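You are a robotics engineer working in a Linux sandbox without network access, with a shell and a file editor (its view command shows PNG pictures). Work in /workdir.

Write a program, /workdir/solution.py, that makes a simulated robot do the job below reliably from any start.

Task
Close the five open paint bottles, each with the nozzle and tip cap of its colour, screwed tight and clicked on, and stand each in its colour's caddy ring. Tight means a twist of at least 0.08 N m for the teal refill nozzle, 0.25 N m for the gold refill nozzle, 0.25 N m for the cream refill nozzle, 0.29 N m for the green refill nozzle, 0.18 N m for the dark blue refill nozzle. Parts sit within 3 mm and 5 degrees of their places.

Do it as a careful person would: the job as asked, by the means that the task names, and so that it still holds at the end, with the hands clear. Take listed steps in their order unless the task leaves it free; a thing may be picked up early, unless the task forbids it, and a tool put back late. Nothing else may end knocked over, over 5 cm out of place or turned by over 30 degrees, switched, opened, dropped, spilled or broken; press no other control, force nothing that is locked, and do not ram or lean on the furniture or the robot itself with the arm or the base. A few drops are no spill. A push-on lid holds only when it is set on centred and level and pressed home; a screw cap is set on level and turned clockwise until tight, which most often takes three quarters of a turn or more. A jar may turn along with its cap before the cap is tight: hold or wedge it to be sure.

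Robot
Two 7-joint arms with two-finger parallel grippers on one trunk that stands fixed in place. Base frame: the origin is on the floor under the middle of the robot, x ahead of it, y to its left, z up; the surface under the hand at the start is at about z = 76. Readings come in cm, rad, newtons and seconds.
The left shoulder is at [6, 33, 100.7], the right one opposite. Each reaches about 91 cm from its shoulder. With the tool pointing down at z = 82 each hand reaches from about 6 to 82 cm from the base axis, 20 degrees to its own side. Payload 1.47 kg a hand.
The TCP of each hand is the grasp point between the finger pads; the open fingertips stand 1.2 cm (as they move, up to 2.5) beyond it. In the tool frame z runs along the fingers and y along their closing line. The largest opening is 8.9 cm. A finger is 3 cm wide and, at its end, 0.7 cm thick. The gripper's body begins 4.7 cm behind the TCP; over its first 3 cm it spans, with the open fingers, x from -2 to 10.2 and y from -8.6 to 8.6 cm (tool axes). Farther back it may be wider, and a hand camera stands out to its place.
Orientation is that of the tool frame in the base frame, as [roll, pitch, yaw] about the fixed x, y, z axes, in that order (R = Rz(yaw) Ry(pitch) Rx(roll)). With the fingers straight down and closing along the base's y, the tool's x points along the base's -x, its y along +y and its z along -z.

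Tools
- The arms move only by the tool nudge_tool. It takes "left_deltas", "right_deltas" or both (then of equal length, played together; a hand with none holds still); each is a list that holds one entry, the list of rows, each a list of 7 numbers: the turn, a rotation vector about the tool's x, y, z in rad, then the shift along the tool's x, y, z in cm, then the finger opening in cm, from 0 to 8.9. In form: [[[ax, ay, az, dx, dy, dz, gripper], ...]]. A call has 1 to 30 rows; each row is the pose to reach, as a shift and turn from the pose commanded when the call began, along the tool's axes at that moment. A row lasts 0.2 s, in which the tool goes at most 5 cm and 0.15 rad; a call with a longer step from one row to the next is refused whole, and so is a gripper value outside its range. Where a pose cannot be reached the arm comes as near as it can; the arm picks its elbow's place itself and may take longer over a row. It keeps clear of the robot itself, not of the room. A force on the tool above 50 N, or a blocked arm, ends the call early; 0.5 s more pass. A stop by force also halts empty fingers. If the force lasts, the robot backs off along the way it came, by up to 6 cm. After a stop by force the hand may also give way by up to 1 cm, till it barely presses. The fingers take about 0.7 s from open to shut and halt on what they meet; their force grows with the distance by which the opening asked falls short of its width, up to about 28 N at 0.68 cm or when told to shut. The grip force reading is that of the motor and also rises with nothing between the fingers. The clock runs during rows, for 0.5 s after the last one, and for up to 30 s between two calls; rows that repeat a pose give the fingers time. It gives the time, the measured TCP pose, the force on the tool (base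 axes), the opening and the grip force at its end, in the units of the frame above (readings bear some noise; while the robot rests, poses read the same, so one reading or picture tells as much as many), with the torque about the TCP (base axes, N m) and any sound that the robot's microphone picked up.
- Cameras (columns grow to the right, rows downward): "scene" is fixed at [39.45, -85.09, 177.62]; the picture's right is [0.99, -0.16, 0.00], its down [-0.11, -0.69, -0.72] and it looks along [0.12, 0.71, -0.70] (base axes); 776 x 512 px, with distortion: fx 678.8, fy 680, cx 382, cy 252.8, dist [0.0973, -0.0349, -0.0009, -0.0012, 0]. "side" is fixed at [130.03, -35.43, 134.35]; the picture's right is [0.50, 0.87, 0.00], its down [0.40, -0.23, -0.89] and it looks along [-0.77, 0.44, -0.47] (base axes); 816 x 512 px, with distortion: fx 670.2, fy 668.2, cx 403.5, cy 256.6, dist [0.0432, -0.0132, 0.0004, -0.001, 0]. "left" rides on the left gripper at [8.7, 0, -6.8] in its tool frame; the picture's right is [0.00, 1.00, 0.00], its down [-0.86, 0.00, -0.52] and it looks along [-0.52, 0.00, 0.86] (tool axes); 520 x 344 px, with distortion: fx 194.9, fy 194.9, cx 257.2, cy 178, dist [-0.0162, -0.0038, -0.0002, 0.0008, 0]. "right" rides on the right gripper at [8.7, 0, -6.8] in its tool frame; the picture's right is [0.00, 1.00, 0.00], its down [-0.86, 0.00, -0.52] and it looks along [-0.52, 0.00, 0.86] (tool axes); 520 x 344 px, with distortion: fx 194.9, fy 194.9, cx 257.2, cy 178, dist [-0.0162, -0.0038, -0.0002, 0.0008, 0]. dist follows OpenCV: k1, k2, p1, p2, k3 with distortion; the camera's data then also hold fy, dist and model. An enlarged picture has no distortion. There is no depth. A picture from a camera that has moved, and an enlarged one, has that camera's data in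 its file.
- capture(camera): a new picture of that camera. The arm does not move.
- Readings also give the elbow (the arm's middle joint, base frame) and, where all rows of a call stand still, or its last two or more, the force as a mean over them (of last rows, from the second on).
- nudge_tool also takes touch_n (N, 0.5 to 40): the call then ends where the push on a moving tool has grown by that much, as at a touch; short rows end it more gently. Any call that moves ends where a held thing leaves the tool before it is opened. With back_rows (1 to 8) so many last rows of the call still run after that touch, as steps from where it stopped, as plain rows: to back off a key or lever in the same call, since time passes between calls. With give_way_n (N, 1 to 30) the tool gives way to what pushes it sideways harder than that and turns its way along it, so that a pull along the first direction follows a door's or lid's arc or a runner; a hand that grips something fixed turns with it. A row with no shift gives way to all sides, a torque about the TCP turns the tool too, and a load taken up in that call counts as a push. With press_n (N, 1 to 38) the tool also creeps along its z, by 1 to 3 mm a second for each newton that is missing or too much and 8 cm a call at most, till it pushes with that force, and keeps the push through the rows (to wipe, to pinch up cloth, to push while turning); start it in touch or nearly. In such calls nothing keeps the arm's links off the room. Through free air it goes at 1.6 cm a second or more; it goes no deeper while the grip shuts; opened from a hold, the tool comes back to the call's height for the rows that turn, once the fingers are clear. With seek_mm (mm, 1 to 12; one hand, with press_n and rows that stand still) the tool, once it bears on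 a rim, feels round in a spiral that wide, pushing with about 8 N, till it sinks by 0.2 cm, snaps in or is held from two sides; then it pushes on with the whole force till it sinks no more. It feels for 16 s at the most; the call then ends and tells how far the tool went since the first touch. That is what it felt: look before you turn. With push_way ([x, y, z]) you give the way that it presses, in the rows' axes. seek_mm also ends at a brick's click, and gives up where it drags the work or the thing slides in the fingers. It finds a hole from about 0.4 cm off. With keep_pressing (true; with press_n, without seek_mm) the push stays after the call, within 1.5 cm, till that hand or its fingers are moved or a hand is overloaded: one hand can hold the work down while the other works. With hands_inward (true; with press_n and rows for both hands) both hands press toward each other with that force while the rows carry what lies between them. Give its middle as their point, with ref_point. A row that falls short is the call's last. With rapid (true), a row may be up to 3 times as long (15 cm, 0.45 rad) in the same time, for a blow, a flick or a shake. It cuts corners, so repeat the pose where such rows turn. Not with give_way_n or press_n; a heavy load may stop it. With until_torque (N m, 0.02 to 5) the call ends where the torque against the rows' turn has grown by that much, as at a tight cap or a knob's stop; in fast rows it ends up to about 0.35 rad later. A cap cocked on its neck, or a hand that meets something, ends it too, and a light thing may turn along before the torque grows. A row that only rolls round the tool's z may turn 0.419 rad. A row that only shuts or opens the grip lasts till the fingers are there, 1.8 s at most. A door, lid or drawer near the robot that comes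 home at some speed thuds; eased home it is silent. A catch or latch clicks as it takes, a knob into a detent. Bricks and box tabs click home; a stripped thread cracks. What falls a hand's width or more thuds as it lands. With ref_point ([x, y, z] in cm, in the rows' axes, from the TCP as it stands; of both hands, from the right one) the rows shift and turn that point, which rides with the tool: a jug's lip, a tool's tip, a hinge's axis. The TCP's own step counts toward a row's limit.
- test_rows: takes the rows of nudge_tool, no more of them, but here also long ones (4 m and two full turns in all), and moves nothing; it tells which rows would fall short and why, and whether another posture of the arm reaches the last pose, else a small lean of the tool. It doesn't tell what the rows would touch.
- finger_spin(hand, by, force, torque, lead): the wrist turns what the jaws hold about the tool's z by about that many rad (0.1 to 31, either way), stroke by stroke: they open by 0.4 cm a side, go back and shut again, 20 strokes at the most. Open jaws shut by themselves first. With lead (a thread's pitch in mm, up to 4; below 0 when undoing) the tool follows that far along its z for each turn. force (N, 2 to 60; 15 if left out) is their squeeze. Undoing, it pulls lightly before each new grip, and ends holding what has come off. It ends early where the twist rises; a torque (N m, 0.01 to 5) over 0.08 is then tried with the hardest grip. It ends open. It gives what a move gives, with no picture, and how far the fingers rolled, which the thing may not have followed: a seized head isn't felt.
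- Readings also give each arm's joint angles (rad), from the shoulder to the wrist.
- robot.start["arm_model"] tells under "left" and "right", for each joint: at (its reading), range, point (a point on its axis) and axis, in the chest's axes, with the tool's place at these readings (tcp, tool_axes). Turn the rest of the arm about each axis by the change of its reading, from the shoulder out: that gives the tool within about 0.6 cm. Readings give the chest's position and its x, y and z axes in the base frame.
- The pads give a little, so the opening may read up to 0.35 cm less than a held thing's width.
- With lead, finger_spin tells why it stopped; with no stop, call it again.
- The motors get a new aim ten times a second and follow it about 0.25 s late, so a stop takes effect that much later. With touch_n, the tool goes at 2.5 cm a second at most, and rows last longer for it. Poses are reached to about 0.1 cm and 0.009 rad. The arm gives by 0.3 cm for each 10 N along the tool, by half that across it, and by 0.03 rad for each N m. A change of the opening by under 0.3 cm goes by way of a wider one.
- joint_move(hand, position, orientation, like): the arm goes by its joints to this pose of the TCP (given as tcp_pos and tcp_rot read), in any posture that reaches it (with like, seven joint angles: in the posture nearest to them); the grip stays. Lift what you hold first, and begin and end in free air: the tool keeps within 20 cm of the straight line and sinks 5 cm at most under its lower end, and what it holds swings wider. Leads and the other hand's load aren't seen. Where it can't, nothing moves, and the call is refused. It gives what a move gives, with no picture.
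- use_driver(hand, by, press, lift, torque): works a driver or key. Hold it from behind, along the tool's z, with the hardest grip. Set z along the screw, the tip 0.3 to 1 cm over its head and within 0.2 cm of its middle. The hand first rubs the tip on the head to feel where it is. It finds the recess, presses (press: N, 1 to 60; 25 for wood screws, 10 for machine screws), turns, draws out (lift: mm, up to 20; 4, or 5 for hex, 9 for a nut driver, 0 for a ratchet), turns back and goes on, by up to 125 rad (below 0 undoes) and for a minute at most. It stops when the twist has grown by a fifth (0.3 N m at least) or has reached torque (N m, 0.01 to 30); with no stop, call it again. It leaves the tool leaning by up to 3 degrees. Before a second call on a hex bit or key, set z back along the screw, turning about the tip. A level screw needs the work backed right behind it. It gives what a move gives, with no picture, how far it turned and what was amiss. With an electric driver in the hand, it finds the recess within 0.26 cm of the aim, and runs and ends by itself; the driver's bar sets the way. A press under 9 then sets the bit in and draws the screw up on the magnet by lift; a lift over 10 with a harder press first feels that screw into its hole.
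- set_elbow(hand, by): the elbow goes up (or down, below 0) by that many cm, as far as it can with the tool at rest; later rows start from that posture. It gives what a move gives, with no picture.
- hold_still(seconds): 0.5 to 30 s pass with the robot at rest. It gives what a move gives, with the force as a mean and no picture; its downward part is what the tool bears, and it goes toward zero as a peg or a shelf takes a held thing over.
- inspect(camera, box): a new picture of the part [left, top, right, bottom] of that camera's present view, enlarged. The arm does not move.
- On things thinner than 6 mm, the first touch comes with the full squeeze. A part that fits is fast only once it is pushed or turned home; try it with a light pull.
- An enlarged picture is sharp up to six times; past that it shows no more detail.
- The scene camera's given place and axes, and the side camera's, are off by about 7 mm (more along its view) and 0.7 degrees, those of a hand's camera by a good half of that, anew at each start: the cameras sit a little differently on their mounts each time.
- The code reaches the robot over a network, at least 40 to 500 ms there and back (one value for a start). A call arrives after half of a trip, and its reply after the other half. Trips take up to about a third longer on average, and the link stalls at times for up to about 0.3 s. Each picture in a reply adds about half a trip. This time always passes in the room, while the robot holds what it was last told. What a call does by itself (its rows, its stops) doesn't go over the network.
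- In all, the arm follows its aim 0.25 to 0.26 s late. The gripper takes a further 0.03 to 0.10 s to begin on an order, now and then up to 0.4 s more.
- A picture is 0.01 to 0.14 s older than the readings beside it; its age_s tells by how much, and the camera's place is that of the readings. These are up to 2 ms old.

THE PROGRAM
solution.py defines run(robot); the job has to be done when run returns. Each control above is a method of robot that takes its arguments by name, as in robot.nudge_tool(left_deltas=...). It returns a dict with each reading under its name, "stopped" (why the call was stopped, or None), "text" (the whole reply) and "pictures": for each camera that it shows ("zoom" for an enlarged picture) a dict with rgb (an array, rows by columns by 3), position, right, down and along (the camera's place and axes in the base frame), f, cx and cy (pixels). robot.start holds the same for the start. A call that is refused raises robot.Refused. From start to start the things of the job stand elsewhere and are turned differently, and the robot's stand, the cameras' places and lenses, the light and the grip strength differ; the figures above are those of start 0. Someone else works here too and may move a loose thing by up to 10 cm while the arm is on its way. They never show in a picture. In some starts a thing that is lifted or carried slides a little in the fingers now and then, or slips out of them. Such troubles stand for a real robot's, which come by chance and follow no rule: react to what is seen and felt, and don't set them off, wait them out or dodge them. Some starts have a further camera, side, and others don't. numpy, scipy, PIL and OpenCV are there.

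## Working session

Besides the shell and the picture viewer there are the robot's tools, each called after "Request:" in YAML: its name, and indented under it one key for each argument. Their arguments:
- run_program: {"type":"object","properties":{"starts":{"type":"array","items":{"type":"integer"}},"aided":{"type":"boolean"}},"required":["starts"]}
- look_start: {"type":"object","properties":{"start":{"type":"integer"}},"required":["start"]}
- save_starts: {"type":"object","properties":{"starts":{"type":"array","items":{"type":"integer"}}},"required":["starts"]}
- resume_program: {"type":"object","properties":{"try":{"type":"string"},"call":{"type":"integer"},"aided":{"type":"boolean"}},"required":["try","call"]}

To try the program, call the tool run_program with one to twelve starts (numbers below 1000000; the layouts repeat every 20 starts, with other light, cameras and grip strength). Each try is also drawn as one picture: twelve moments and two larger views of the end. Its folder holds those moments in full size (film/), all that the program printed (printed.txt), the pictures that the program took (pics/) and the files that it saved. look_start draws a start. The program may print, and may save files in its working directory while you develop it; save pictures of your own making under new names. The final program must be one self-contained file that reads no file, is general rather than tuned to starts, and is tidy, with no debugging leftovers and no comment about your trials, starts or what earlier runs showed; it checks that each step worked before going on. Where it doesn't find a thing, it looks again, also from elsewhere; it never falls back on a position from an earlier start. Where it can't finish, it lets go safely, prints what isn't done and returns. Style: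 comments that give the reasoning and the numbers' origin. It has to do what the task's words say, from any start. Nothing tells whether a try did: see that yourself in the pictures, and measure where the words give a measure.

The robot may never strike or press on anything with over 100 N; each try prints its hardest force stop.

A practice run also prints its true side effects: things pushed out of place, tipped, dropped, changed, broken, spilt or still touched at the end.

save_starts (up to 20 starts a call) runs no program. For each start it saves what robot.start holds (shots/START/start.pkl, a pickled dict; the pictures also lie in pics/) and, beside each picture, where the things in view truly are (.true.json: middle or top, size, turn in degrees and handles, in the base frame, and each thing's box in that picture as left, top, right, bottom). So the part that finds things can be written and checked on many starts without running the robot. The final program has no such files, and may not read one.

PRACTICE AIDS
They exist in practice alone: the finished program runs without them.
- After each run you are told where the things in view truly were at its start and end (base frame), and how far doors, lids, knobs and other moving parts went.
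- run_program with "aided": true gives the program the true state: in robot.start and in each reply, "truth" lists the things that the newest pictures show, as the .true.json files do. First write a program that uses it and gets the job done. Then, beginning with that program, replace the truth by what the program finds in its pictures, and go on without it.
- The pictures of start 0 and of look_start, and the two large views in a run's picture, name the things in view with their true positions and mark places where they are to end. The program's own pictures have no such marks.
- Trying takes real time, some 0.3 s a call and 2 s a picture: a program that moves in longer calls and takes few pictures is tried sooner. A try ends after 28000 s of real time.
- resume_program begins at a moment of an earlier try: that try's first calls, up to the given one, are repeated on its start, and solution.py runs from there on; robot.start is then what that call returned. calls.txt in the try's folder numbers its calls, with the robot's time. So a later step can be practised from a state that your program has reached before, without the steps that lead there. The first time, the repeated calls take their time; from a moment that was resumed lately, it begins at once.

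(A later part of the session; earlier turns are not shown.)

```bash
cd /workdir && cat /tmp/t8.py; cat dev/build.py dev/dbg.py dev/sub.py dev/mock2.py
```

```text
exec(open('/workdir/dev/env.py').read())
import re
def risen(d,lift):
    b=d['things'][1]; out=[]
    for up in (0,lift):
        pose=b.copy(b.foot+up*UP); n=d['things'][0].copy()
        for v in d['views']: v.stance.value=np.zeros(6)
        V=d['views'][:2]; others=np.r_[d['others'],V[0].place(n)[0].balls()]
        fit([pose],V,.35,[.3,.3,.1,.03,.03,.03],others); out.append(rate(pose,V,others)[0])
    return out
for run in ('021_start625','020_start605','021_start632','021_start639','020_start516','016_start409'):
    L=open(f'/workdir/runs/{run}/log.txt').read().split('\n')
    for i,l in enumerate(L):
        if '> line_up' in l and 'nozzle' in L[i+1] and 'bottle' in L[i+2]:
            M=int(re.search(r'M(\d+)',L[i+1])[1]); d=loadmeasure(f'/workdir/runs/{run}/m/{M:03d}.pkl'); r=risen(d,2.1)
            print(run[-3:],M,np.array(r),'%.1f'%(r[1]/(r[0]+.01)),re.search(r'err \[(.*?)\]',L[i+2])[1].split()[-1],end=' | ')
    print()
# python dev/build.py            -> final program
# python dev/build.py MAXCALLS MAXTROUBLE [extra.py] -> with dev logging
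import sys,glob
parts=[open(p).read().rstrip('\n')+'\n' for p in sorted(glob.glob('/workdir/src/*.py'))]
if len(sys.argv)>1:
    parts.append(f'_MAXCALLS, _MAXTROUBLE = {sys.argv[1]}, {sys.argv[2]}\n'+open('/workdir/dev/dbg.py').read())
    parts+=[open(p).read() for p in sys.argv[3:]]
open('/workdir/solution.py','w').write('\n\n'.join(parts))
# ======== DEV ONLY: logging
import pickle, time, traceback, os
np.set_printoptions(precision=2, suppress=True, linewidth=200)
_LOG = open('log.txt', 'w'); _S = dict(n=0, t=0, truth={}, m=0, t0=time.time(), depth=0, job=None)
_TN = {'bottle': ' refill bottle', 'nozzle': ' refill nozzle', 'cap': ' tip cap'}
def _log(*a): print(' ' * _S['depth'] + ' '.join(map(str, a)), file=_LOG, flush=True)
_call = Body.call
def _dcall(self, name, **k):
    _S['n'] += 1
    if _S['n'] > _MAXCALLS: raise KeyboardInterrupt('too many calls')
    try: r = _call(self, name, **k)
    except Trouble as e:
        _S['n'] -= 1; _log('REFUSED', name, e, k if name == 'joint_move' else '', self.posture(k.get('hand', 'left'))); raise
    for t in r.get('truth') or []: _S['truth'][t['name']] = dict(t, n=_S['n'])
    if name == 'inspect': return r
    _S['last'] = r
    h = k.get('hand') or ('left' if 'left_deltas' in k else 'right')
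    rows = k.get(h + '_deltas'); opts = {a: b for a, b in k.items() if not a.endswith('deltas') and name == 'nudge_tool'}
    extra = [l for l in r['text'].split('\n') if l and not l.startswith(('left', 'right', 'chest', 't:', 'stopped'))]
    _log(f"#{_S['n']} t{r['t']:.0f} {name[:5]} {h[0]}", f'{len(rows[0])}r {np.array(rows[0][-1])}' if rows else '', opts or '', '->', np.array(r[h + '_tcp_pos']), 'F', r[h + '_contact_force'], 'T', r[h + '_torque'][2],
         'g', r[h + '_finger_gap'], 'q7', r[h + '_joint angles'][6], (r['stopped'] or '')[:90], ' | '.join(extra)[:260] if extra and ('reach' in r['text'] or 'heard' in r['text']) else '')
    return r
Body.call = _dcall
_rows = Body.rows
def _drows(self, hand, rows, **o):
    p, R = self.commanded[hand]; rows = np.asarray(rows, float); r = _rows(self, hand, rows, **o)
    e = self.pose(hand)[0] - p - R @ rows[-1, 3:]
    if norm(e) > .22: _log('  #   off commanded', e)
    return r
Body.rows = _drows
def _err(thing, view=None):
    T = _S['truth'].get(thing.colour + _TN.get(thing.kind, '?'))
    if not T: return ''
    t = _S['job'].body.held(thing.hand) if thing.hand else thing
    return f"err {t.middle - T['centre']} tilt {t.tilt:.1f}/{T['tilt']} age {_S['n'] - T['n']}"
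def _draw(view, things, others):
    im = view.rgb.copy(); eye = view.camera()[0]
    for t in things:
        t = view.place(t)[0]; X, a, b = t.contour(eye); ok = view.shows(X + .05 * a, others)
        for x, o, bb in zip(view.pixels(X), ok, b):
            if np.abs(x).max() < 5000: cv2.circle(im, tuple(np.int32(x + .5).tolist()), 1, ((255, 0, 255) if bb else (255, 0, 0)) if o else (0, 0, 255), -1)
    return cv2.resize(im, (520, 344))
def _pack(views):
    out = []
    for v in views:
        w = View.__new__(View); w.__dict__.update(v.__dict__); w.rgb = cv2.imencode('.jpg', v.rgb, [1, 96])[1]; out.append(_plain(w))
    return out
def _plain(o):
    if isinstance(o, (list, tuple)): return [_plain(a) for a in o]
    if isinstance(o, Thing): return dict(_c='Thing', **{k: _plain(v) for k, v in o.__dict__.items() if k != 'shape'})
    if isinstance(o, (View, Box, PoseError, Balls)): return dict(_c=type(o).__name__, **{k: _plain(v) for k, v in o.__dict__.items()})
    return o
_measure = Eyes.measure
def _dmeasure(self, things, views, *a, **k):
    _S['m'] += 1; before = [t.copy() for t in things]; others = self.world.balls(things)
    rec = dict(n=_S['n'], things=_plain(list(things)), views=_pack(views), a=a, k=k, others=others, truth=dict(_S['truth']))
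    try: return _measure(self, things, views, *a, **k)
    finally:
        for t, b in zip(things, before):
            _log(f"M{_S['m']} {t} moved {t.middle - b.middle} turn {np.degrees(norm(t.axis - b.axis)):.1f} rate", ' '.join('%.2f/%.1f' % rate(t, [v], others, [o for o in things if o is not t]) for v in views), _err(t))
        os.makedirs('m', exist_ok=True); rec['after'] = _plain([t.copy() for t in things]); pickle.dump(rec, open(f"m/{_S['m']:03d}.pkl", 'wb'))
        cv2.imwrite(f"m/{_S['m']:03d}.jpg", np.hstack([_draw(v, things, others) for v in views[:2]])[..., ::-1])
Eyes.measure = _dmeasure
def _world(w):
    return dict(things={k: _plain(t) for k, t in w.things.items()}, lost=[k for k, t in w.things.items() if t in w.lost], clutter=None if w.clutter is None else np.float16(w.clutter),
                **{k: _plain(getattr(w, k)) for k in ('mat', 'strip', 'base', 'board', 'pegs', 'samples')})
_locate = Eyes.locate
def _dlocate(self, views, triples, least):
    t0 = time.process_time()
    pickle.dump(dict(views=_pack(views), triples=[_pack(t) for t in triples], world=_world(self.world), truth=dict(_S['truth'])), open(f"survey{_S['n']}.pkl", 'wb'))
    try: return _locate(self, views, triples, least)
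    finally:
        w = self.world; _log('LOCATE cpu %.0f' % (time.process_time() - t0), 'mounts', [m.value * [1, 1, 1, 57, 57, 57] for m in self.mounts.values()])
        pickle.dump(dict(_world(w), mounts=[m.value for m in self.mounts.values()]), open(f"world{_S['n']}.pkl", 'wb'))
        for t in w.things.values():
            _log('  ', t, 'LOST' if t in w.lost else f'{t.foot} b {w.belief(t, w.best_views(views, t.middle, 10), t):.2f} ' + _err(t))
Eyes.locate = _dlocate
def _wrap(cls, name):
    f = getattr(cls, name)
    def g(self, *a, **k):
        _log(f'> {name}', *[x for x in a if isinstance(x, (str, Thing, int, float))], '(%.0f)' % (time.time() - _S['t0'])); _S['depth'] += 1
        try:
            r = f(self, *a, **k)
            if isinstance(r, Grasp): _log('grasp', r.hand, 'cost %.1f lean %.0f dip %.0f h %.1f' % (r.cost, np.degrees(np.arctan2(r.held.axis[0], -r.held.axis[2])), np.degrees(np.arccos(-r.R[2, 2].clip(-1, 1))), -r.held.foot @ r.held.axis))
            return r
        except Exception as e:
            if not hasattr(e, 'seen'): e.seen = 1; _log('TROUBLE', e if isinstance(e, Trouble) else traceback.format_exc())
            raise
        finally: _S['depth'] -= 1
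    setattr(cls, name, g)
for _n in 'review examine insert make_room press_again park survey watch clasp take back_out let_go carry set_down shift line_up fit_on press tighten screw do recover rescue'.split():
    if hasattr(Job, _n): _wrap(Job, _n)
_init = Job.__init__
def _dinit(self, robot):
    _init(self, robot); _S['job'] = self
Job.__init__ = _dinit
if _MAXTROUBLE:
    _recover = Job.recover
    def _drecover(self):
        _S['rec'] = _S.get('rec', 0) + 1
        if _S['rec'] > _MAXTROUBLE: raise KeyboardInterrupt('too much trouble')
        return _recover(self)
    Job.recover = _drecover
_run = run
def run(robot):
    try: _run(robot)
    except KeyboardInterrupt as e: print('ABORT', e)
    except Exception: _log(traceback.format_exc()); print(traceback.format_exc()[-600:])
    print('calls', _S['n'], 'real %.0f' % (time.time() - _S['t0']), 'cpu %.0f' % time.process_time())
def sub(f,*pairs):
    p='/workdir/src/'+f; s=open(p).read()
    for a,b in zip(pairs[::2],pairs[1::2]):
        assert s.count(a)==1,(f,a,s.count(a)); s=s.replace(a,b)
    open(p,'w').write(s)
def between(f,start,end,new):
    p='/workdir/src/'+f; s=open(p).read(); assert s.count(start)==1,(start,s.count(start)); i=s.index(start); j=s.index(end,i+1) if end else len(s)
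    open(p,'w').write(s[:i]+new+s[j:])
# mock runs on worlds as surveyed in runs 015/016; prints statistics of the carries
exec(open('/workdir/dev/mock.py').read().split("if __name__")[0])
import re
def firstworld(layout):
    for d in sorted(glob.glob('/workdir/runs/01[56]_start*'),reverse=True):
        if int(d.split('start')[1])%20==layout:
            for n in sorted(int(re.search(r'world(\d+)',f)[1]) for f in glob.glob(d+'/world*.pkl')):
                W=loadworld(f'{d}/world{n}.pkl')
                return W,d
def setup(layout):
    m=Mock(layout); job=m.job=Job(m); W,d=firstworld(layout); job.world=job.eyes.world=job.planner.world=W
    for t in list(W.lost):
        T=m.tr[t.colour+TN[t.kind]]; W.put(t,W.resting(t,np.array(T['centre']),None if T['tilt']<45 else 1.)[0])
    m.carries=[]; on=m.nudge_tool
    def rec(h,P,Rs):
        L=job.body.load[h]
        if L:
            for p,R in zip(P,Rs):
                hd=L.copy(p+R@L.foot,R@L.axis); b=hd.balls(); m.carries.append((L.kind,W.mat.inset(hd.middle),(b[:,2]-b[:,3]).min()-W.mat.top,*hd.middle))
    def nudge(left_deltas=None,right_deltas=None,**o):
        h='left' if left_deltas else 'right'; rows=np.array((left_deltas or right_deltas)[0]); p,R=m.arms[h].forward(m.q[h])[:2]
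        if not o: rec(h,p+rows[:,3:6]@R.T,R@rotation(rows[:,:3]))
        return on(left_deltas,right_deltas,**o)
    m.nudge_tool=nudge; global M; M=m
    return m,job
if __name__=='__main__':
    import io,contextlib
    for l in map(int,sys.argv[1:]):
        o=io.StringIO()
        with contextlib.redirect_stdout(o): mockrun(l)
        L=o.getvalue().strip().split('\n'); print(L[-1],[x[x.rfind('] ')+1:][-70:] for x in L if x.endswith('.')])
        for k in TN:
            C=np.array([c[1:] for c in M.carries if c[0]==k]); s=np.r_[0,norm(np.diff(C[:,2:],axis=0))]; s[s>5.1]=0
            print(f'   {k}: path {s.sum():.0f} mean h {s@C[:,1]/s.sum():.1f} max h {C[:,1].max():.0f} off mat {s@(C[:,0]<0):.0f} high&edge {s@((C[:,0]<5)&(C[:,1]>5)):.0f} min x {C[:,2].min():.0f} mat x {M.job.world.mat.middle[0]-16.5:.0f}',flush=True)
```

```bash
cd /workdir && cat src/20_things.py; cat dev/mock.py | head -80; cat dev/env.py
```

```text
# ---------------------------------------------------------------- things and the robot's body


class Shape:
    """A solid of revolution, given by its outline (radius, height) from the bottom centre on.

    The first `black` segments are black, the others have the thing's colour. `marks` are heights
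    on the axis where that colour is seen from above; `lying` is the axis's tilt when it lies.
    """
    # Distances from the surface are tabled in cells of this size, up to RIM beyond it.
    CELL, RIM = .02, 1.

    def __init__(self, outline, marks, lying=90, black=0):
        self.outline = V = np.array(outline, float)
        self.radius, self.height = V.max(0)
        self.marks, self.lying, self.black = np.array(marks), np.radians(lying), black
        along = np.diff(V, axis=0)
        self.normals = N = unit(along[:, ::-1] * [1, -1])
        # Edges show at the outline's convex corners (circles) and where the sight line grazes a wall (sides).
        circles, sides = [], []
        for j in range(1, len(N)):
            if N[j - 1, 0] * N[j, 1] > N[j - 1, 1] * N[j, 0]:
                count = int(2 * np.pi * V[j, 0] / (.1 + .14 * V[j, 0]))
                circles += [(j, 2 * np.pi * (k + .5) / count) for k in range(count)]
            if N[j, 0] > .1:
                count = int(np.ceil(norm(along[j]) / (.1 + .14 * V[j, 0])))
                sides += [(j, (k + .5) / count, sign) for k in range(count) for sign in (-1, 1)]
        self.circles, self.sides = np.array(circles).T, np.array(sides).T
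        filled = np.zeros((int((self.height + 2 * self.RIM) / self.CELL),
                           int((self.radius + self.RIM) / self.CELL)), np.uint8)
        cv2.fillPoly(filled, [np.int32(np.round((V + [0, self.RIM]) / self.CELL))], 1)
        self.field = self.CELL * (ndimage.distance_transform_edt(1 - filled)
                                  - ndimage.distance_transform_edt(filled))

    def distance(self, r, h):
        """Signed distance from the surface."""
        rows, columns = self.field.shape
        i, j = (h + self.RIM) / self.CELL, r / self.CELL
        ci, cj = np.clip(i, 0, rows - 1), np.minimum(j, columns - 1)
        return self.field[np.int32(ci + .5), np.int32(cj + .5)] + self.CELL * np.hypot(i - ci, j - cj)

    def contour(self, eye):
        """Edges seen from `eye`, which lies in the x-z plane: points, outward directions, blackness."""
        V, N = self.outline, self.normals
        j, angle = self.circles[0].astype(int), self.circles[1]
        out = heading(angle)
        X = out * V[j, :1] + UP * V[j, 1:]
        below, above = (out * N[k, :1] + UP * N[k, 1:] for k in (j - 1, j))
        seen_below, seen_above = (np.sum(n * (eye - X), 1) > 0 for n in (below, above))
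        border = seen_below & seen_above & (j == self.black)
        across = unit(np.cross(np.cross(UP, out), X - eye))
        outward = np.where(border[:, None], out, below + above)
        across *= np.sign(np.sum(across * outward, 1))[:, None]
        keep = border | (seen_below != seen_above)
        black = np.where(seen_above, j, j - 1) < self.black

        k, part, sign = self.sides[0].astype(int), self.sides[1], self.sides[2]
        r, h = (V[k] + part[:, None] * (V[k + 1] - V[k])).T
        cos = (r - N[k, 1] / N[k, 0] * (eye[2] - h)) / max(eye[0], 1e-6)
        out, grazed = heading(sign * np.arccos(np.clip(cos, -1, 1))), np.abs(cos) < 1
        return (np.r_[X[keep], (out * r[:, None] + UP * h[:, None])[grazed]],
                np.r_[across[keep], (out * N[k, :1] + UP * N[k, 1:])[grazed]],
                np.r_[black[keep], (k < self.black)[grazed]])


# Outlines in cm, measured on enlarged side views of the parts.
SHAPES = {
    'bottle': Shape([(0, 0), (2., 0), (2.14, .15), (2.14, 9.3), (2., 10.05), (1.73, 10.58), (1.34, 10.96),
                     (.94, 11.05), (.94, 12.15), (.79, 12.15), (.79, 11), (0, 11)], marks=[1.5, 3, 4.5, 6, 7.5]),
    'nozzle': Shape([(0, 0), (1.28, 0), (1.28, 1.13), (1.24, 1.43), (1.07, 1.53), (.59, 1.55), (.59, 2.57),
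                     (.345, 2.6), (.175, 4.2), (0, 4.2)], marks=[1.9, 2.2, 2.5], lying=111, black=4),
    'cap': Shape([(0, 0), (.61, 0), (.61, 2.), (.47, 2.2), (0, 2.2)], marks=[.7, 1.1, 1.5]),
    'ring': Shape([(2.36, 0), (2.74, 0), (2.74, 3.12), (2.38, 3.12), (2.36, 0)], marks=[]),
}
# The same parts as rows of spheres (height, radius), for quick tests of room and sight.
BALLS = {'bottle': [(2.2, 2.2), (4.4, 2.2), (6.6, 2.2), (8.8, 2.2), (11.3, .95)],
         'nozzle': [(.9, 1.2), (2.1, .6), (3.2, .3), (4., .2)],
         'cap': [(.6, .63), (1.6, .63)],
         'ring': [(1., 2.6)]}
# The two pads are the first so many of a gripper's spheres.
PAD_BALLS = 48


class Thing:
    """A part with whatever sits on it. Its pose is in the base frame, or in the tool frame while held."""

    def __init__(self, kind, colour, foot, axis=UP):
        self.kind, self.colour, self.shape = kind, colour, SHAPES[kind]
        self.foot, self.axis = np.array(foot, float), unit(axis)
        # The height of each part's foot; the hand that carries the thing, and its pose when gripped.
        self.parts = {kind: 0.}
        self.hand = self.gripped = None

    def __str__(self):
        return f'{self.colour} {self.kind}'

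    def at(self, h):
        return self.foot + np.multiply.outer(h, self.axis)

    @property
    def height(self):
        return max(h + SHAPES[kind].height for kind, h in self.parts.items())

    @property
    def middle(self):
        return self.at(self.shape.height / 2)

    @property
    def tilt(self):
        return np.degrees(np.arccos(np.clip(self.axis[2], -1, 1)))

    def copy(self, foot=None, axis=None):
        twin = Thing(self.kind, self.colour, self.foot if foot is None else foot,
                     self.axis if axis is None else axis)
        twin.parts, twin.hand = dict(self.parts), self.hand
        return twin

    def bounds(self):
        return self.at(self.height / 2), float(np.hypot(self.height / 2, self.shape.radius))

    def distance(self, X):
        X = X - self.foot
        h = np.einsum('...i,...i', X, self.axis)
        r = np.sqrt(np.maximum(np.einsum('...i,...i', X, X) - h * h, 0))
        return np.min([SHAPES[kind].distance(r, h - base) for kind, base in self.parts.items()], 0)

    def balls(self):
        """Spheres (x, y, z, radius) that fill the thing."""
        rows = [(*self.at(base + h), r) for kind, base in self.parts.items() for h, r in BALLS[kind]]
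        return np.array(rows)

    def contour(self, eye):
        """The edges that `eye` sees of the thing itself: points, outward directions, blackness."""
        toward = eye - self.foot
        out = unit(toward - (toward @ self.axis) * self.axis + 1e-6 * np.cross(self.axis, [.6, .8, 0]))
        axes = np.array([out, np.cross(self.axis, out), self.axis])
        pieces = []
        for kind, base in self.parts.items():
            X, across, black = SHAPES[kind].contour(axes @ toward - base * UP)
            pieces.append((X @ axes + self.at(base), across @ axes, black))
        X, across, black = (np.concatenate(a) for a in zip(*pieces))
        steps = np.geomspace(.1, self.height, 22)[:, None, None]
        seen = self.distance(X + .03 * across + steps * unit(eye - X)).min(0) > -.025
        return X[seen], across[seen], black[seen]


class Balls:
    """An obstacle made of spheres (x, y, z, radius)."""

    def __init__(self, balls):
        self.centres, self.radii = balls[:, :3], balls[:, 3]

    def bounds(self):
        centre = (self.centres.min(0) + self.centres.max(0)) / 2
        return centre, float(np.max(norm(self.centres - centre) + self.radii))

    def distance(self, X):
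        parts = np.array_split(X, len(X) // 2000 + 1)
        return np.concatenate([(cdist(part, self.centres) - self.radii).min(1) for part in parts])


class Box:
    """A box. Where it only has to hide things, it counts as smaller by `doubt` all round."""

    def __init__(self, middle, axes, size, doubt):
        self.middle, self.axes, self.half, self.doubt = middle, axes, np.array(size) / 2, doubt
        self.top = middle[2] + self.half[2]

    def distance(self, X):
        d = np.abs((X - self.middle) @ self.axes) - self.half
        return norm(np.maximum(d, 0)) + np.minimum(d.max(-1), 0)

    def inset(self, X):
        """How far inside the box's outline, seen from above, points are."""
        return (self.half[:2] - np.abs((X[..., :2] - self.middle[:2]) @ self.axes[:2, :2])).min(-1)

    def hides(self, eye, X):
        start, rays = (eye - self.middle) @ self.axes, (X - eye) @ self.axes + 1e-9
        half = self.half - self.doubt
        one, two = (-half - start) / rays, (half - start) / rays
        return np.maximum(np.minimum(one, two).max(-1), 0) < np.minimum(np.maximum(one, two).min(-1), 1)


def upright_box(middle, yaw, length, width, bottom, top):
    return Box(np.r_[middle[:2], (bottom + top) / 2], rotation(UP * yaw), (length, width, top - bottom), .25)


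def fingertip(gap):
    """How far the tips stand beyond the TCP: the fingers swing on links 5 cm long."""
    return -2.5 + np.sqrt(25 - (gap / 2 - 1) ** 2)


def gripper_balls(gap):
    """Spheres that cover the pads, links, body and camera, in the tool frame. The sizes are those of
    the robot's description, filled in from pictures of one hand taken by the other."""
    tip, y = fingertip(gap), gap / 2
    pads = [(x, y + .35, tip - z, .36) for x in (-1.25, -.42, .42, 1.25) for z in (.35, 1.1, 1.9, 2.8, 3.7)]
    pads += [(x, y + w, tip - .05, .05) for x in (-1.55, 1.55) for w in (.05, .65)]
    pivot = np.array([0, y + 1, tip - 4.6])
    knuckle = np.array([0, np.interp(gap, [0, 2.5, 5.5, 8.9], [4.6, 5.8, 7., 8.]),
                        np.interp(gap, [0, 2.5, 5.5, 8.9], [-4.4, -4.9, -5.8, -7.2])])
    links = [(x, y + .8, tip - z, .58) for x in (-.3, .3) for z in (1.35, 2.3, 3.3)]
    links += [(x, *(pivot + s * ([0, 1.3, -5.5] - pivot))[1:], .65) for x in (-.8, .8) for s in (0, .35, .7)]
    links += [(*(pivot + s * (knuckle - pivot)), .85) for s in (.33, .66, 1)]
    links += [(*(knuckle + s * ([0, 4, -8.5] - knuckle)), .9) for s in (.33, .66)]
    links += [(.5, 2.7, -7.1, 2.6), (.5, 2.5, -10.2, 3), (0, 1.2, -13.3, 3.7),
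              (-4.1, .5, -9.4, 1.7), (-4.1, .5, -11, 1.7)]
    body = [(.5, 0, -7.1, 2.6), (0, 0, -16, 4), (0, 0, -19, 4.2),
            (5, 0, -11.4, 1.4), (7, 0, -10, 1.3), (9.3, 0, -8.1, 1.8)]
    pads, links, mirror = np.array(pads), np.array(links), [1, -1, 1, 1]
    return np.r_[pads, pads * mirror, links, links * mirror, body]


def pad_boxes(p, R, gap):
    return [Box(p + R @ [0, side * (gap / 2 + .35), fingertip(gap) - 2], R, (3.2, .7, 4), 0) for side in (-1, 1)]


def carried(balls, p, R):
    """Spheres given in a tool frame, at a batch of tool poses."""
    centres = p[..., None, :] + balls[..., :3] @ inverse(R)
    return np.concatenate([centres, balls[..., 3:] + 0 * centres[..., :1]], -1)


def arm_balls(arm, q):
    """Spheres that cover the arm's links; the joint housings bulge along the joints' axes."""
    _, _, P, A = arm.forward(q)
    shoulder, upper, elbow, wrist, flange = (P[..., i, :] for i in (0, 2, 3, 4, 6))
    forearm = wrist + A[..., 4, :] * np.sum((elbow - wrist) * A[..., 4, :], -1, keepdims=True)
    balls = [(wrist + s * A[..., 5, :], 5) for s in (-4, 4)] + [(flange, 5), (flange + (wrist - flange) / 2, 5)]
    balls += [(wrist + s * (forearm - wrist), 5.5) for s in (.2, .4, .6, .8)]
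    balls += [(elbow + s * A[..., 3, :], 6) for s in (-4, 4)]
    balls += [(shoulder + s * (upper - shoulder), 6.5) for s in (.8, .45, 0)]
    return np.stack([np.concatenate([c, r + 0 * c[..., :1]], -1) for c, r in balls], -2)


def hidden(eye, X, balls):
    """Whether a sphere lies between the eye and each point."""
    rays, centres = X - eye[..., None, :], balls[..., :3] - eye[..., None, :]
    length = norm(rays)[..., None]
    along = (rays / length) @ inverse(centres)
    room = (balls[..., 3] ** 2 - np.sum(centres ** 2, -1))[..., None, :]
    return ((along ** 2 + room > 0) & (along > 0) & (along < length) & (room < 0)).any(-1)
# kinematic mock of the robot: checks planning and job logic with true positions
exec(open('/workdir/dev/env.py').read())
import os,traceback,warnings; warnings.simplefilter('ignore')
class Refused(Exception): pass
class Mock:
    Refused=Refused
    def __init__(s,layout):
        s.start,s.tr=load(layout); s.arms={h:Arm(s.start,h) for h in HANDS}
        s.q={h:np.array(s.start[h+'_joint angles']) for h in HANDS}; s.gap=dict.fromkeys(HANDS,8.9); s.t=0; s.n=0; s.turned=0; s.tight=False; s.minroom=9
    def reply(s,stopped=None,text=''):
        r=dict(stopped=stopped,text=text,t=s.t); s.n+=1
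        for h in HANDS:
            p,R=s.arms[h].forward(s.q[h])[:2]
            r.update({h+'_tcp_pos':p,h+'_tcp_rot':Rotation.from_matrix(R).as_euler('xyz'),h+'_joint angles':s.q[h],h+'_finger_gap':s.gap[h],h+'_contact_force':[0,0,0],h+'_torque':[0,0,.5*s.tight]})
        return r
    def joint_move(s,hand,position,orientation,like):
        q,ok=s.arms[hand].follow(np.array(like),np.array([position]),Rotation.from_euler('xyz',orientation).as_matrix()[None])
        if not ok: raise Refused('unreachable')
        s.q[hand]=q[0]; s.t+=3; s.swings=getattr(s,'swings',0)+bool(s.job.body.load[hand]); return s.reply()
    def nudge_tool(s,left_deltas=None,right_deltas=None,touch_n=None,press_n=None,until_torque=None):
        h='left' if left_deltas else 'right'; rows=np.array((left_deltas or right_deltas)[0]); arm=s.arms[h]; job=s.job
        assert len(rows)<=30 and 0<=rows[0,6]<=8.9
        d=np.diff(np.r_[np.zeros((1,7)),rows],axis=0); Rs=np.r_[np.eye(3)[None],rotation(rows[:,:3])]; a=norm(rotvec(inverse(Rs[:-1])@Rs[1:]))
        assert norm(d[:,3:6]).max()<=5 and a.max()<=(.419 if not rows[:,[0,1,3,4,5]].any() else .15),(norm(d[:,3:6]).max(),a.max())
        p,R=arm.forward(s.q[h])[:2]; s.t+=.5+.2*len(rows)
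        if rows[0,6]>0: s.gap[h]=rows[0,6]; s.tight=False
        elif not rows[:,:6].any():
            tip=p+R[:,2]*1.5; t=min(job.world.loose(),key=lambda t:t.distance(tip)); s.gap[h]={'bottle':4.25 if (tip-t.foot)@t.axis<10.8 else 2.45,'nozzle':2.45,'cap':1.22,'ring':0}[t.kind]
        for row in rows:
            q,ok=arm.follow(s.q[h],(p+R@row[3:6])[None],(R@rotation(row[:3]))[None])
            if not ok: return s.reply(None,'out of reach')
            s.q[h]=q[0]; L=job.body.load[h]
            if touch_n and L and (R@row[3:6])[2]<0:
                pp,RR=arm.forward(s.q[h])[:2]; hd=L.copy(pp+RR@L.foot,RR@L.axis); seat=job.world.seat(L)
                z=seat[1].foot[2] if seat and norm((seat[1].foot-hd.foot)[:2])<1 else job.world.resting(L,hd.middle,None if hd.tilt<45 else 0.)[-1].foot[2]
                if hd.foot[2]<z+.05: return s.reply('touch','heard: snap')
            if until_torque and s.turned+row[2]>9: s.turned=0; s.tight=True; return s.reply('torque')
        if until_torque: s.turned+=rows[-1,2]
        return s.reply()
def setup(layout):
    m=Mock(layout); job=m.job=Job(m); W=job.world; tr=m.tr
    src=[s for s in STARTS if s%20==layout]
    d=pickle.load(open(f'/workdir/dev/worlds/{src[0] if src else 126}.pkl','rb'))
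    c=tr['bottle caddy']; yaw=np.radians(c['yaw']); off=np.zeros(3); 
    for k,col in enumerate(COL): W.put(W.things['ring',col],Thing('ring',col,np.r_[c['centre'][:2],78]+(k-2)*6*heading(yaw)))
    W.set_base(); rng=np.random.default_rng(layout)
    for kind in TN:
        for col in COL:
            T=tr[col+TN[kind]]; a=np.radians(T['tilt']); y=1.5 if kind=='bottle' and T['tilt']>45 else 0. if T['tilt']<45 else rng.uniform(0,6.28)
            ax=d['axes'][kind,col] if src else np.sin(a)*heading(y)+np.cos(a)*UP
            if not T['tilt']: ax=UP
            W.put(W.things[kind,col],Thing(kind,col,np.array(T['centre'])-ax*SHAPES[kind].height/2,ax))
    if src:
        W.mat,W.strip,W.board=[upright_box(*b) for b in d['boxes']]; W.set_samples(d['points']); W.set_clutter(d['points'])
        feet = W.strip.middle + np.outer(np.arange(-9, 10, 4.5), W.strip.axes[:, 0]); W.pegs = Balls(np.array([(*foot[:2], W.strip.top + h, .35) for foot in feet for h in (.35, 1.)]))
    return m,job
def mockrun(layout):
    m,job=setup(layout); job.surveys=1; t0=time.time()
    for h in HANDS: job.surveys=0; job.park(h); job.surveys=1
    job.survey=lambda:[job.park(h) for h in HANDS]; job.eyes.zoom=lambda*a:None; job.eyes.measure=lambda*a:None
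    oc=job.clasp
    def clasp(gs,thing,*a):
        g=oc(gs,thing,*a); print('  %s:%s c%.1f lean%.0f dip%.0f h%.1f #%d @%s'%(str(thing)[:2]+thing.kind[0].upper()+'v'*hasattr(g,'turner'),g.hand[0],g.cost,np.degrees(np.arctan2(g.held.axis[0],-g.held.axis[2])),np.degrees(np.arccos(-g.R[2,2].clip(-1,1))),-g.held.foot@g.held.axis,gs.index(g),np.round(thing.foot[:2])),end='\n' if len(thing.parts)==3 else ''); return g
    job.clasp=clasp; ow=job.watch
    def watch(*a):
        r=ow(*a)
        if not r: print(' NOWATCH',end='')
        return r
    job.watch=watch
    orec=job.recover
    def recover():
        e=sys.exc_info()[1]
        if e and os.environ.get('TB'): print('   TB',[f.name for f in traceback.extract_tb(e.__traceback__)])
        orec()
    job.recover=recover
    job.work(); print('layout',layout,'done',[job.done(c) for c in COL],'calls',m.n,'sim t %.0f'%m.t,'loaded swings',m.swings,'cpu %.0f'%(time.time()-t0),flush=True)
if __name__=='__main__':
    for l in map(int,sys.argv[1:]): mockrun(l)
import sys,glob,time; sys.path.insert(0,'/workdir/dev')
from data import *; from tile import tile
for _f in sorted(glob.glob('/workdir/src/*.py')): exec(compile(open(_f).read(),_f,'exec'))
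np.set_printoptions(precision=2,suppress=True,linewidth=170)
COL=['teal','gold','cream','green','dark blue']
TN={'bottle':' refill bottle','nozzle':' refill nozzle','cap':' tip cap'}
def mkviews(s,zoom=True):
    P,tr=survey(s); st=load(s%20)[0]; arms={h:Arm(st,h) for h in HANDS}; mounts={h:PoseError([.4,.4,.6],.007) for h in HANDS}; V=[]; ST={}; WL=[]
    for p in P:
        if zoom is not None and p['zoom']!=zoom: continue
        r=p['state']; tools={h:(np.array(r[h+'_tcp_pos']),Rotation.from_euler('xyz',r[h+'_tcp_rot']).as_matrix()) for h in HANDS}
        body=np.concatenate([np.r_[carried(gripper_balls(r[h+'_finger_gap']),*tools[h]),arm_balls(arms[h],r[h+'_joint angles'])] for h in HANDS])
        V.append(View(p,p['hand'],8.9,mounts[p['hand']],ST.setdefault(tuple(p['position']),PoseError([.06]*3,.0012)),tools,body,[],WL)); V[-1].zoom=p['zoom']
    return V,mounts,tr
def draw(view,things,z=3,crop=None,others=np.zeros((0,4)),balls=False):
    im=cv2.resize(view.rgb,None,fx=z,fy=z,interpolation=cv2.INTER_CUBIC); eye=view.camera()[0]
    if balls:
        for b in view.body:
            d=(b[:3]-eye)@view.camera()[1][:,2]
            if d>b[3]+.5:
                uv=(view.pixels(b[:3])+.5)*z
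                if np.abs(uv).max()<5000: cv2.circle(im,tuple(np.int32(uv).tolist()),int(b[3]*view.f/d*z),(0,255,255),1)
    for t in things:
        t=view.place(t)[0]; X,a,b=t.contour(eye); ok=view.shows(X+.05*a,others)
        for x,o,bb in zip((view.pixels(X)+.5)*z,ok,b):
            if np.abs(x).max()<5000: cv2.circle(im,tuple(np.int32(x).tolist()),1,((255,0,255) if bb else (255,0,0)) if o else (0,0,255),-1)
    if crop:
        t=view.place(things[0])[0]; c=(view.pixels(t.middle)+.5)*z
        im=cv2.getRectSubPix(im,(crop,crop),tuple(map(float,c)))
    return im
def truething(tr,c,k):
    t=tr[c+TN[k]]; return Thing(k,c,np.array(t['centre'])-UP*SHAPES[k].height/2),t['tilt']
def unplain(o):
    if isinstance(o,list): return [unplain(a) for a in o]
    if isinstance(o,dict) and '_c' in o:
        c=globals()[o['_c']]; x=c.__new__(c); x.__dict__.update({k:unplain(v) for k,v in o.items() if k!='_c'})
        if c is Thing: x.shape=SHAPES[x.kind]
        if c is View: x.gap=getattr(x,'gap',8.9); x.rgb=cv2.imdecode(x.rgb,1); x.pads=getattr(x,'pads',[])
        if c is Box: x.doubt=getattr(x,'doubt',.25)
        return x
    return o
def share(views):
    """restore the sharing of mounts and stances"""
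    M={};S={}
    for v in views: v.mount=M.setdefault(v.hand,v.mount); v.stance=S.setdefault(tuple(v.origin),v.stance)
    return M
def loadworld(d):
    if isinstance(d,str): d=pickle.load(open(d,'rb'))
    W=World(); W.things={k:unplain(t) for k,t in d['things'].items()}; W.lost={W.things[k] for k in d['lost']}
    W.clutter=None if d['clutter'] is None else np.float32(d['clutter'])
    for k in ('mat','strip','base','board','pegs','samples'): setattr(W,k,unplain(d.get(k)))
    return W
def loadsurvey(f):
    d=pickle.load(open(f,'rb')); V=unplain(d['views']); T=unplain(d['triples']); E=Eyes.__new__(Eyes); E.world=loadworld(d['world']); E.mounts=share(V+sum(T,[])); return E,V,T,d['truth']
def terr(t,tr):
    T=tr.get(t.colour+TN.get(t.kind,'?')); return f"err {t.middle-T['centre']} tilt {t.tilt:.1f}/{T['tilt']}" if T else ''
def loadmeasure(f):
    d=pickle.load(open(f,'rb')); d['views']=unplain(d['views']); share(d['views']); d['things']=unplain(d['things']); d['after']=unplain(d['after']); return d
def afterworld(run,n):
    """eyes/world/views as they stood after survey n"""
    E,V,T,tr=loadsurvey(f'/workdir/runs/{run}/survey{n}.pkl'); d=pickle.load(open(f'/workdir/runs/{run}/world{n}.pkl','rb')); E.world=W=loadworld(d)
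    for h,m in zip(HANDS,d['mounts']): E.mounts[h].value=m
    for v in V: v.walls=W.walls+W.floors
    return E,W,V,T,tr
def crops(V,c,things=(),n=8,z=5,size=(380,300),per=4,others=NO_BALLS):
    ims=[]
    for v in V[:n]:
        im=draw(v,things,z,others=others); ims.append(cv2.getRectSubPix(im,size,tuple(map(float,(v.pixels(np.array(c,float))+.5)*z))))
    while len(ims)%per: ims.append(0*ims[0])
    return np.vstack([np.hstack(ims[i:i+per]) for i in range(0,len(ims),per)])[...,::-1]
```

```bash
cd /workdir && grep -n "TROUBLE\|force" runs/021_start625/log.txt | cut -c1-220 | head -40; ls runs/021_start625 | head -30; du -sh runs
```

```text
90:#105 t162 nudge r 24r [-0.    0.    0.    0.01 -2.71 -0.01  0.  ] {'touch_n': 3} -> [ 49.81 -27.72  79.55] F [-0.1, -1.0, 0.7] T -0.01 g 0.0 q7 -1.356 stopped in row 13 (right hand): the force on the tool changed by a
127:#132 t222 nudge r 19r [-0.    0.    0.    0.   -2.17  0.    0.  ] {'touch_n': 3} -> [53.68 -8.25 79.63] F [0.5, 0.2, -0.1] T -0.02 g 0.02 q7 2.154 stopped in row 14 (right hand): the force on the tool changed by as m
253:   #259 t418 nudge r 15r [ 0.    0.    0.   -0.01 -0.03  1.7   0.  ] {'touch_n': 3} -> [46.93 11.99 91.14] F [-0.1, -1.1, 0.5] T -0.01 g 2.48 q7 -2.358 stopped in row 12 (right hand): the force on the tool changed by
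322:    TROUBLE the teal cap is not where it should be
398:    TROUBLE the teal cap is not where it should be
491:   #498 t780 nudge l 17r [ 0.    0.    0.    0.06 -0.01  2.    0.  ] {'touch_n': 2.5} -> [47.83 -0.89 84.95] F [0.9, 0.9, 1.0] T -0.04 g 4.4 q7 -2.079 stopped in row 7 (left hand): the force on the tool changed by as
532:   #525 t828 nudge r 15r [ 0.    0.    0.   -0.04 -0.04  1.7   0.  ] {'touch_n': 3} -> [48.19 -1.1  91.02] F [0.7, 0.5, 0.5] T 0.0 g 2.49 q7 -1.288 stopped in row 11 (right hand): the force on the tool changed by as 
616:   #587 t956 nudge r 22r [0.   0.   0.   0.69 0.01 2.51 0.  ] {'touch_n': 3} -> [48.48 -0.59 94.3 ] F [0.4, 0.5, 0.3] T 0.01 g 1.25 q7 -2.262 stopped in row 20 (right hand): the force on the tool changed by as much a
619:   #588 t958 nudge r 16r [0.   0.   0.   0.32 0.   1.17 0.  ] {'touch_n': 9} -> [48.53 -0.58 94.2 ] F [0.0, 0.1, 0.4] T 0.01 g 1.25 q7 -2.262 stopped in row 11 (right hand): the force on the tool changed by as much a
661:   #614 t1021 nudge l 22r [ 0.    0.    0.    1.3  -0.    2.25  0.  ] {'touch_n': 7} -> [62.1   6.07 86.44] F [0.4, 0.2, 1.2] T 0.01 g 4.38 q7 -1.817 stopped in row 13 (left hand): the force on the tool changed by as
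696:   #636 t1070 nudge l 17r [ 0.    0.    0.   -0.03  0.01  2.    0.  ] {'touch_n': 2.5} -> [48.53 -0.7  84.36] F [0.3, 0.5, 0.5] T 0.03 g 4.33 q7 -1.848 stopped in row 7 (left hand): the force on the tool changed by a
739:   #664 t1121 nudge l 15r [ 0.    0.    0.   -0.02  0.01  1.7   0.  ] {'touch_n': 3} -> [48.25 -0.87 90.97] F [-0.3, 0.2, 0.6] T -0.02 g 2.46 q7 1.255 stopped in row 12 (left hand): the force on the tool changed by a
825:   #728 t1252 nudge r 22r [ 0.    0.    0.    2.6   0.   -0.04  0.  ] {'touch_n': 3} -> [49.4  -2.63 93.09] F [0.6, -0.2, 0.8] T 0.06 g 1.24 q7 0.682 stopped in row 18 (right hand): the force on the tool changed by a
828:   #729 t1254 nudge r 16r [ 0.    0.    0.    1.21  0.   -0.02  0.  ] {'touch_n': 9} -> [49.44 -2.66 92.95] F [0.1, -0.1, 2.3] T 0.01 g 1.24 q7 0.681 stopped in row 10 (right hand): the force on the tool changed by a
870:   #755 t1317 nudge r 22r [ 0.    0.    0.    1.32 -0.03  2.24  0.  ] {'touch_n': 7} -> [62.21 -0.07 86.6 ] F [0.5, -0.6, 1.4] T 0.03 g 4.41 q7 1.775 stopped in row 13 (right hand): the force on the tool changed by a
908:   #780 t1378 nudge l 17r [ 0.    0.    0.    0.07 -0.01  2.    0.  ] {'touch_n': 2.5} -> [48.73 -4.82 84.93] F [-0.1, -0.4, -0.1] T 0.0 g 4.31 q7 -2.506 stopped in row 8 (left hand): the force on the tool changed by
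948:   #806 t1427 nudge r 15r [0.   0.   0.   0.01 0.03 1.7  0.  ] {'touch_n': 3} -> [49.09 -4.94 91.19] F [0.1, 0.0, 0.6] T 0.01 g 2.54 q7 -2.379 stopped in row 12 (right hand): the force on the tool changed by as much 
1028:   #864 t1545 nudge r 22r [ 0.    0.    0.   -2.6  -0.01 -0.    0.  ] {'touch_n': 3} -> [49.51 -6.52 93.05] F [0.1, 0.3, 1.0] T -0.03 g 1.24 q7 -2.529 stopped in row 18 (right hand): the force on the tool changed by
1031:   #865 t1548 nudge r 16r [ 0.    0.    0.   -1.21 -0.   -0.    0.  ] {'touch_n': 9} -> [49.5  -6.54 92.93] F [-0.3, 0.0, 1.6] T -0.05 g 1.24 q7 -2.532 stopped in row 10 (right hand): the force on the tool changed b
1051:     TROUBLE the teal cap is not where it should be
1123:     #964 t1730 nudge l 13r [-0.    0.   -0.    0.02  0.    7.01  2.92] {'touch_n': 4} -> [59.57 18.14 83.75] F [-0.9, -0.4, 0.2] T 0.04 g 2.97 q7 -0.881 stopped in row 9 (left hand): the force on the tool changed b
1125:     TROUBLE the fingers met something on their way to the teal cap
1215:   #1068 t1878 nudge r 17r [ 0.    0.    0.   -0.01 -0.01  2.    0.  ] {'touch_n': 2.5} -> [ 56.89 -17.02  84.74] F [-0.3, -0.7, 0.1] T 0.02 g 4.39 q7 -2.524 stopped in row 7 (right hand): the force on the tool chan
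1253:   #1092 t1923 nudge r 15r [ 0.    0.    0.   -0.07  0.01  1.7   0.  ] {'touch_n': 3} -> [ 56.91 -17.08  92.04] F [-0.6, -0.7, 0.1] T 0.0 g 2.48 q7 0.707 stopped in row 7 (right hand): the force on the tool changed 
1263:   #1100 t1931 nudge r 15r [ 0.   0.   0.  -0.1  0.   1.7  0. ] {'touch_n': 3} -> [ 57.09 -17.1   92.06] F [-0.4, -1.3, 0.5] T 0.02 g 2.48 q7 0.721 stopped in row 6 (right hand): the force on the tool changed by as 
1279:   #1114 t1942 nudge r 15r [ 0.    0.    0.   -0.09  0.01  1.7   0.  ] {'touch_n': 3} -> [ 57.92 -17.27  92.06] F [0.2, -0.5, 0.9] T -0.02 g 2.48 q7 0.71 stopped in row 7 (right hand): the force on the tool changed 
1292:   #1125 t1952 nudge r 15r [ 0.    0.    0.   -0.07 -0.    1.7   0.  ] {'touch_n': 3} -> [ 57.88 -17.46  92.04] F [-0.8, -0.1, 0.6] T 0.05 g 2.48 q7 0.705 stopped in row 9 (right hand): the force on the tool changed
1302:   #1133 t1961 nudge r 15r [ 0.    0.    0.   -0.06  0.02  1.7   0.  ] {'touch_n': 3} -> [ 57.75 -17.27  92.01] F [-0.2, 0.4, 0.6] T 0.0 g 2.48 q7 0.696 stopped in row 7 (right hand): the force on the tool changed b
1312:   #1141 t1969 nudge r 15r [ 0.    0.    0.   -0.06  0.    1.7   0.  ] {'touch_n': 3} -> [ 57.54 -17.36  92.03] F [-0.4, -0.8, 0.0] T -0.03 g 2.48 q7 0.698 stopped in row 7 (right hand): the force on the tool change
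1315:   TROUBLE the dark blue nozzle will not go on
1330:   #1148 t1984 nudge r 6r [-0.01 -0.01 -0.   -0.4   0.12  5.77  0.  ]  -> [ 54.99 -31.88  90.76] F [-1.4, 0.6, -0.6] T 0.02 g 2.72 q7 0.892 stopped in row 4 (right hand): the force on the tool passed its limit at 59
1331:   TROUBLE the right arm was stopped (stopped in row 4 (right hand): the force on the tool passed its limit at 59 N (the readings are from after the stop); the commanded pose is now the measured one)
1338:   #1151 t1989 nudge r 9r [-0.02  0.01 -0.02 -0.43  0.38  8.65  0.  ]  -> [ 57.06 -33.39  89.46] F [-0.6, 0.9, 1.6] T -0.04 g 2.68 q7 0.904 stopped in row 8 (right hand): the force on the tool passed its limit at 57
1339:   TROUBLE the right arm was stopped (stopped in row 8 (right hand): the force on the tool passed its limit at 57 N (the readings are from after the stop); the commanded pose is now the measured one)
1340: #1152 t1990 nudge r 21r [ 0.    0.    0.   -0.72  0.35  5.95  0.  ] {'touch_n': 3} -> [ 57.06 -33.52  89.42] F [1.0, 0.0, 1.8] T -0.02 g 2.68 q7 0.897 stopped in row 3 (right hand): the force on the tool changed by
1418:   #1248 t2128 nudge l 25r [-1.06  1.31  1.07 -3.59 -9.16  0.04  0.  ]  -> [46.35 12.92 99.41] F [0.1, 2.6, 4.5] T 0.07 g 1.19 q7 2.763 stopped in row 22 (left hand): the force on the tool passed its limit at 53 N (
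1419:   TROUBLE the left arm was stopped (stopped in row 22 (left hand): the force on the tool passed its limit at 53 N (the readings are from after the stop); the commanded pose is now the measured one)
1430:   TROUBLE there is no way to carry the teal cap on
1432:   TROUBLE there is no way to carry the teal cap on
1434:   TROUBLE there is no way to carry the teal cap on
calls.txt
film.png
log.txt
m
printed.txt
solution.py
survey1050.pkl
survey1238.pkl
survey1340.pkl
survey1547.pkl
survey1634.pkl
survey1810.pkl
survey1893.pkl
survey1975.pkl
survey2063.pkl
survey2146.pkl
survey239.pkl
survey394.pkl
survey483.pkl
survey84.pkl
survey960.pkl
world1050.pkl
world1238.pkl
world1340.pkl
world1547.pkl
world1634.pkl
world1810.pkl
world1893.pkl
world1975.pkl
world2063.pkl
2.5G	runs
```

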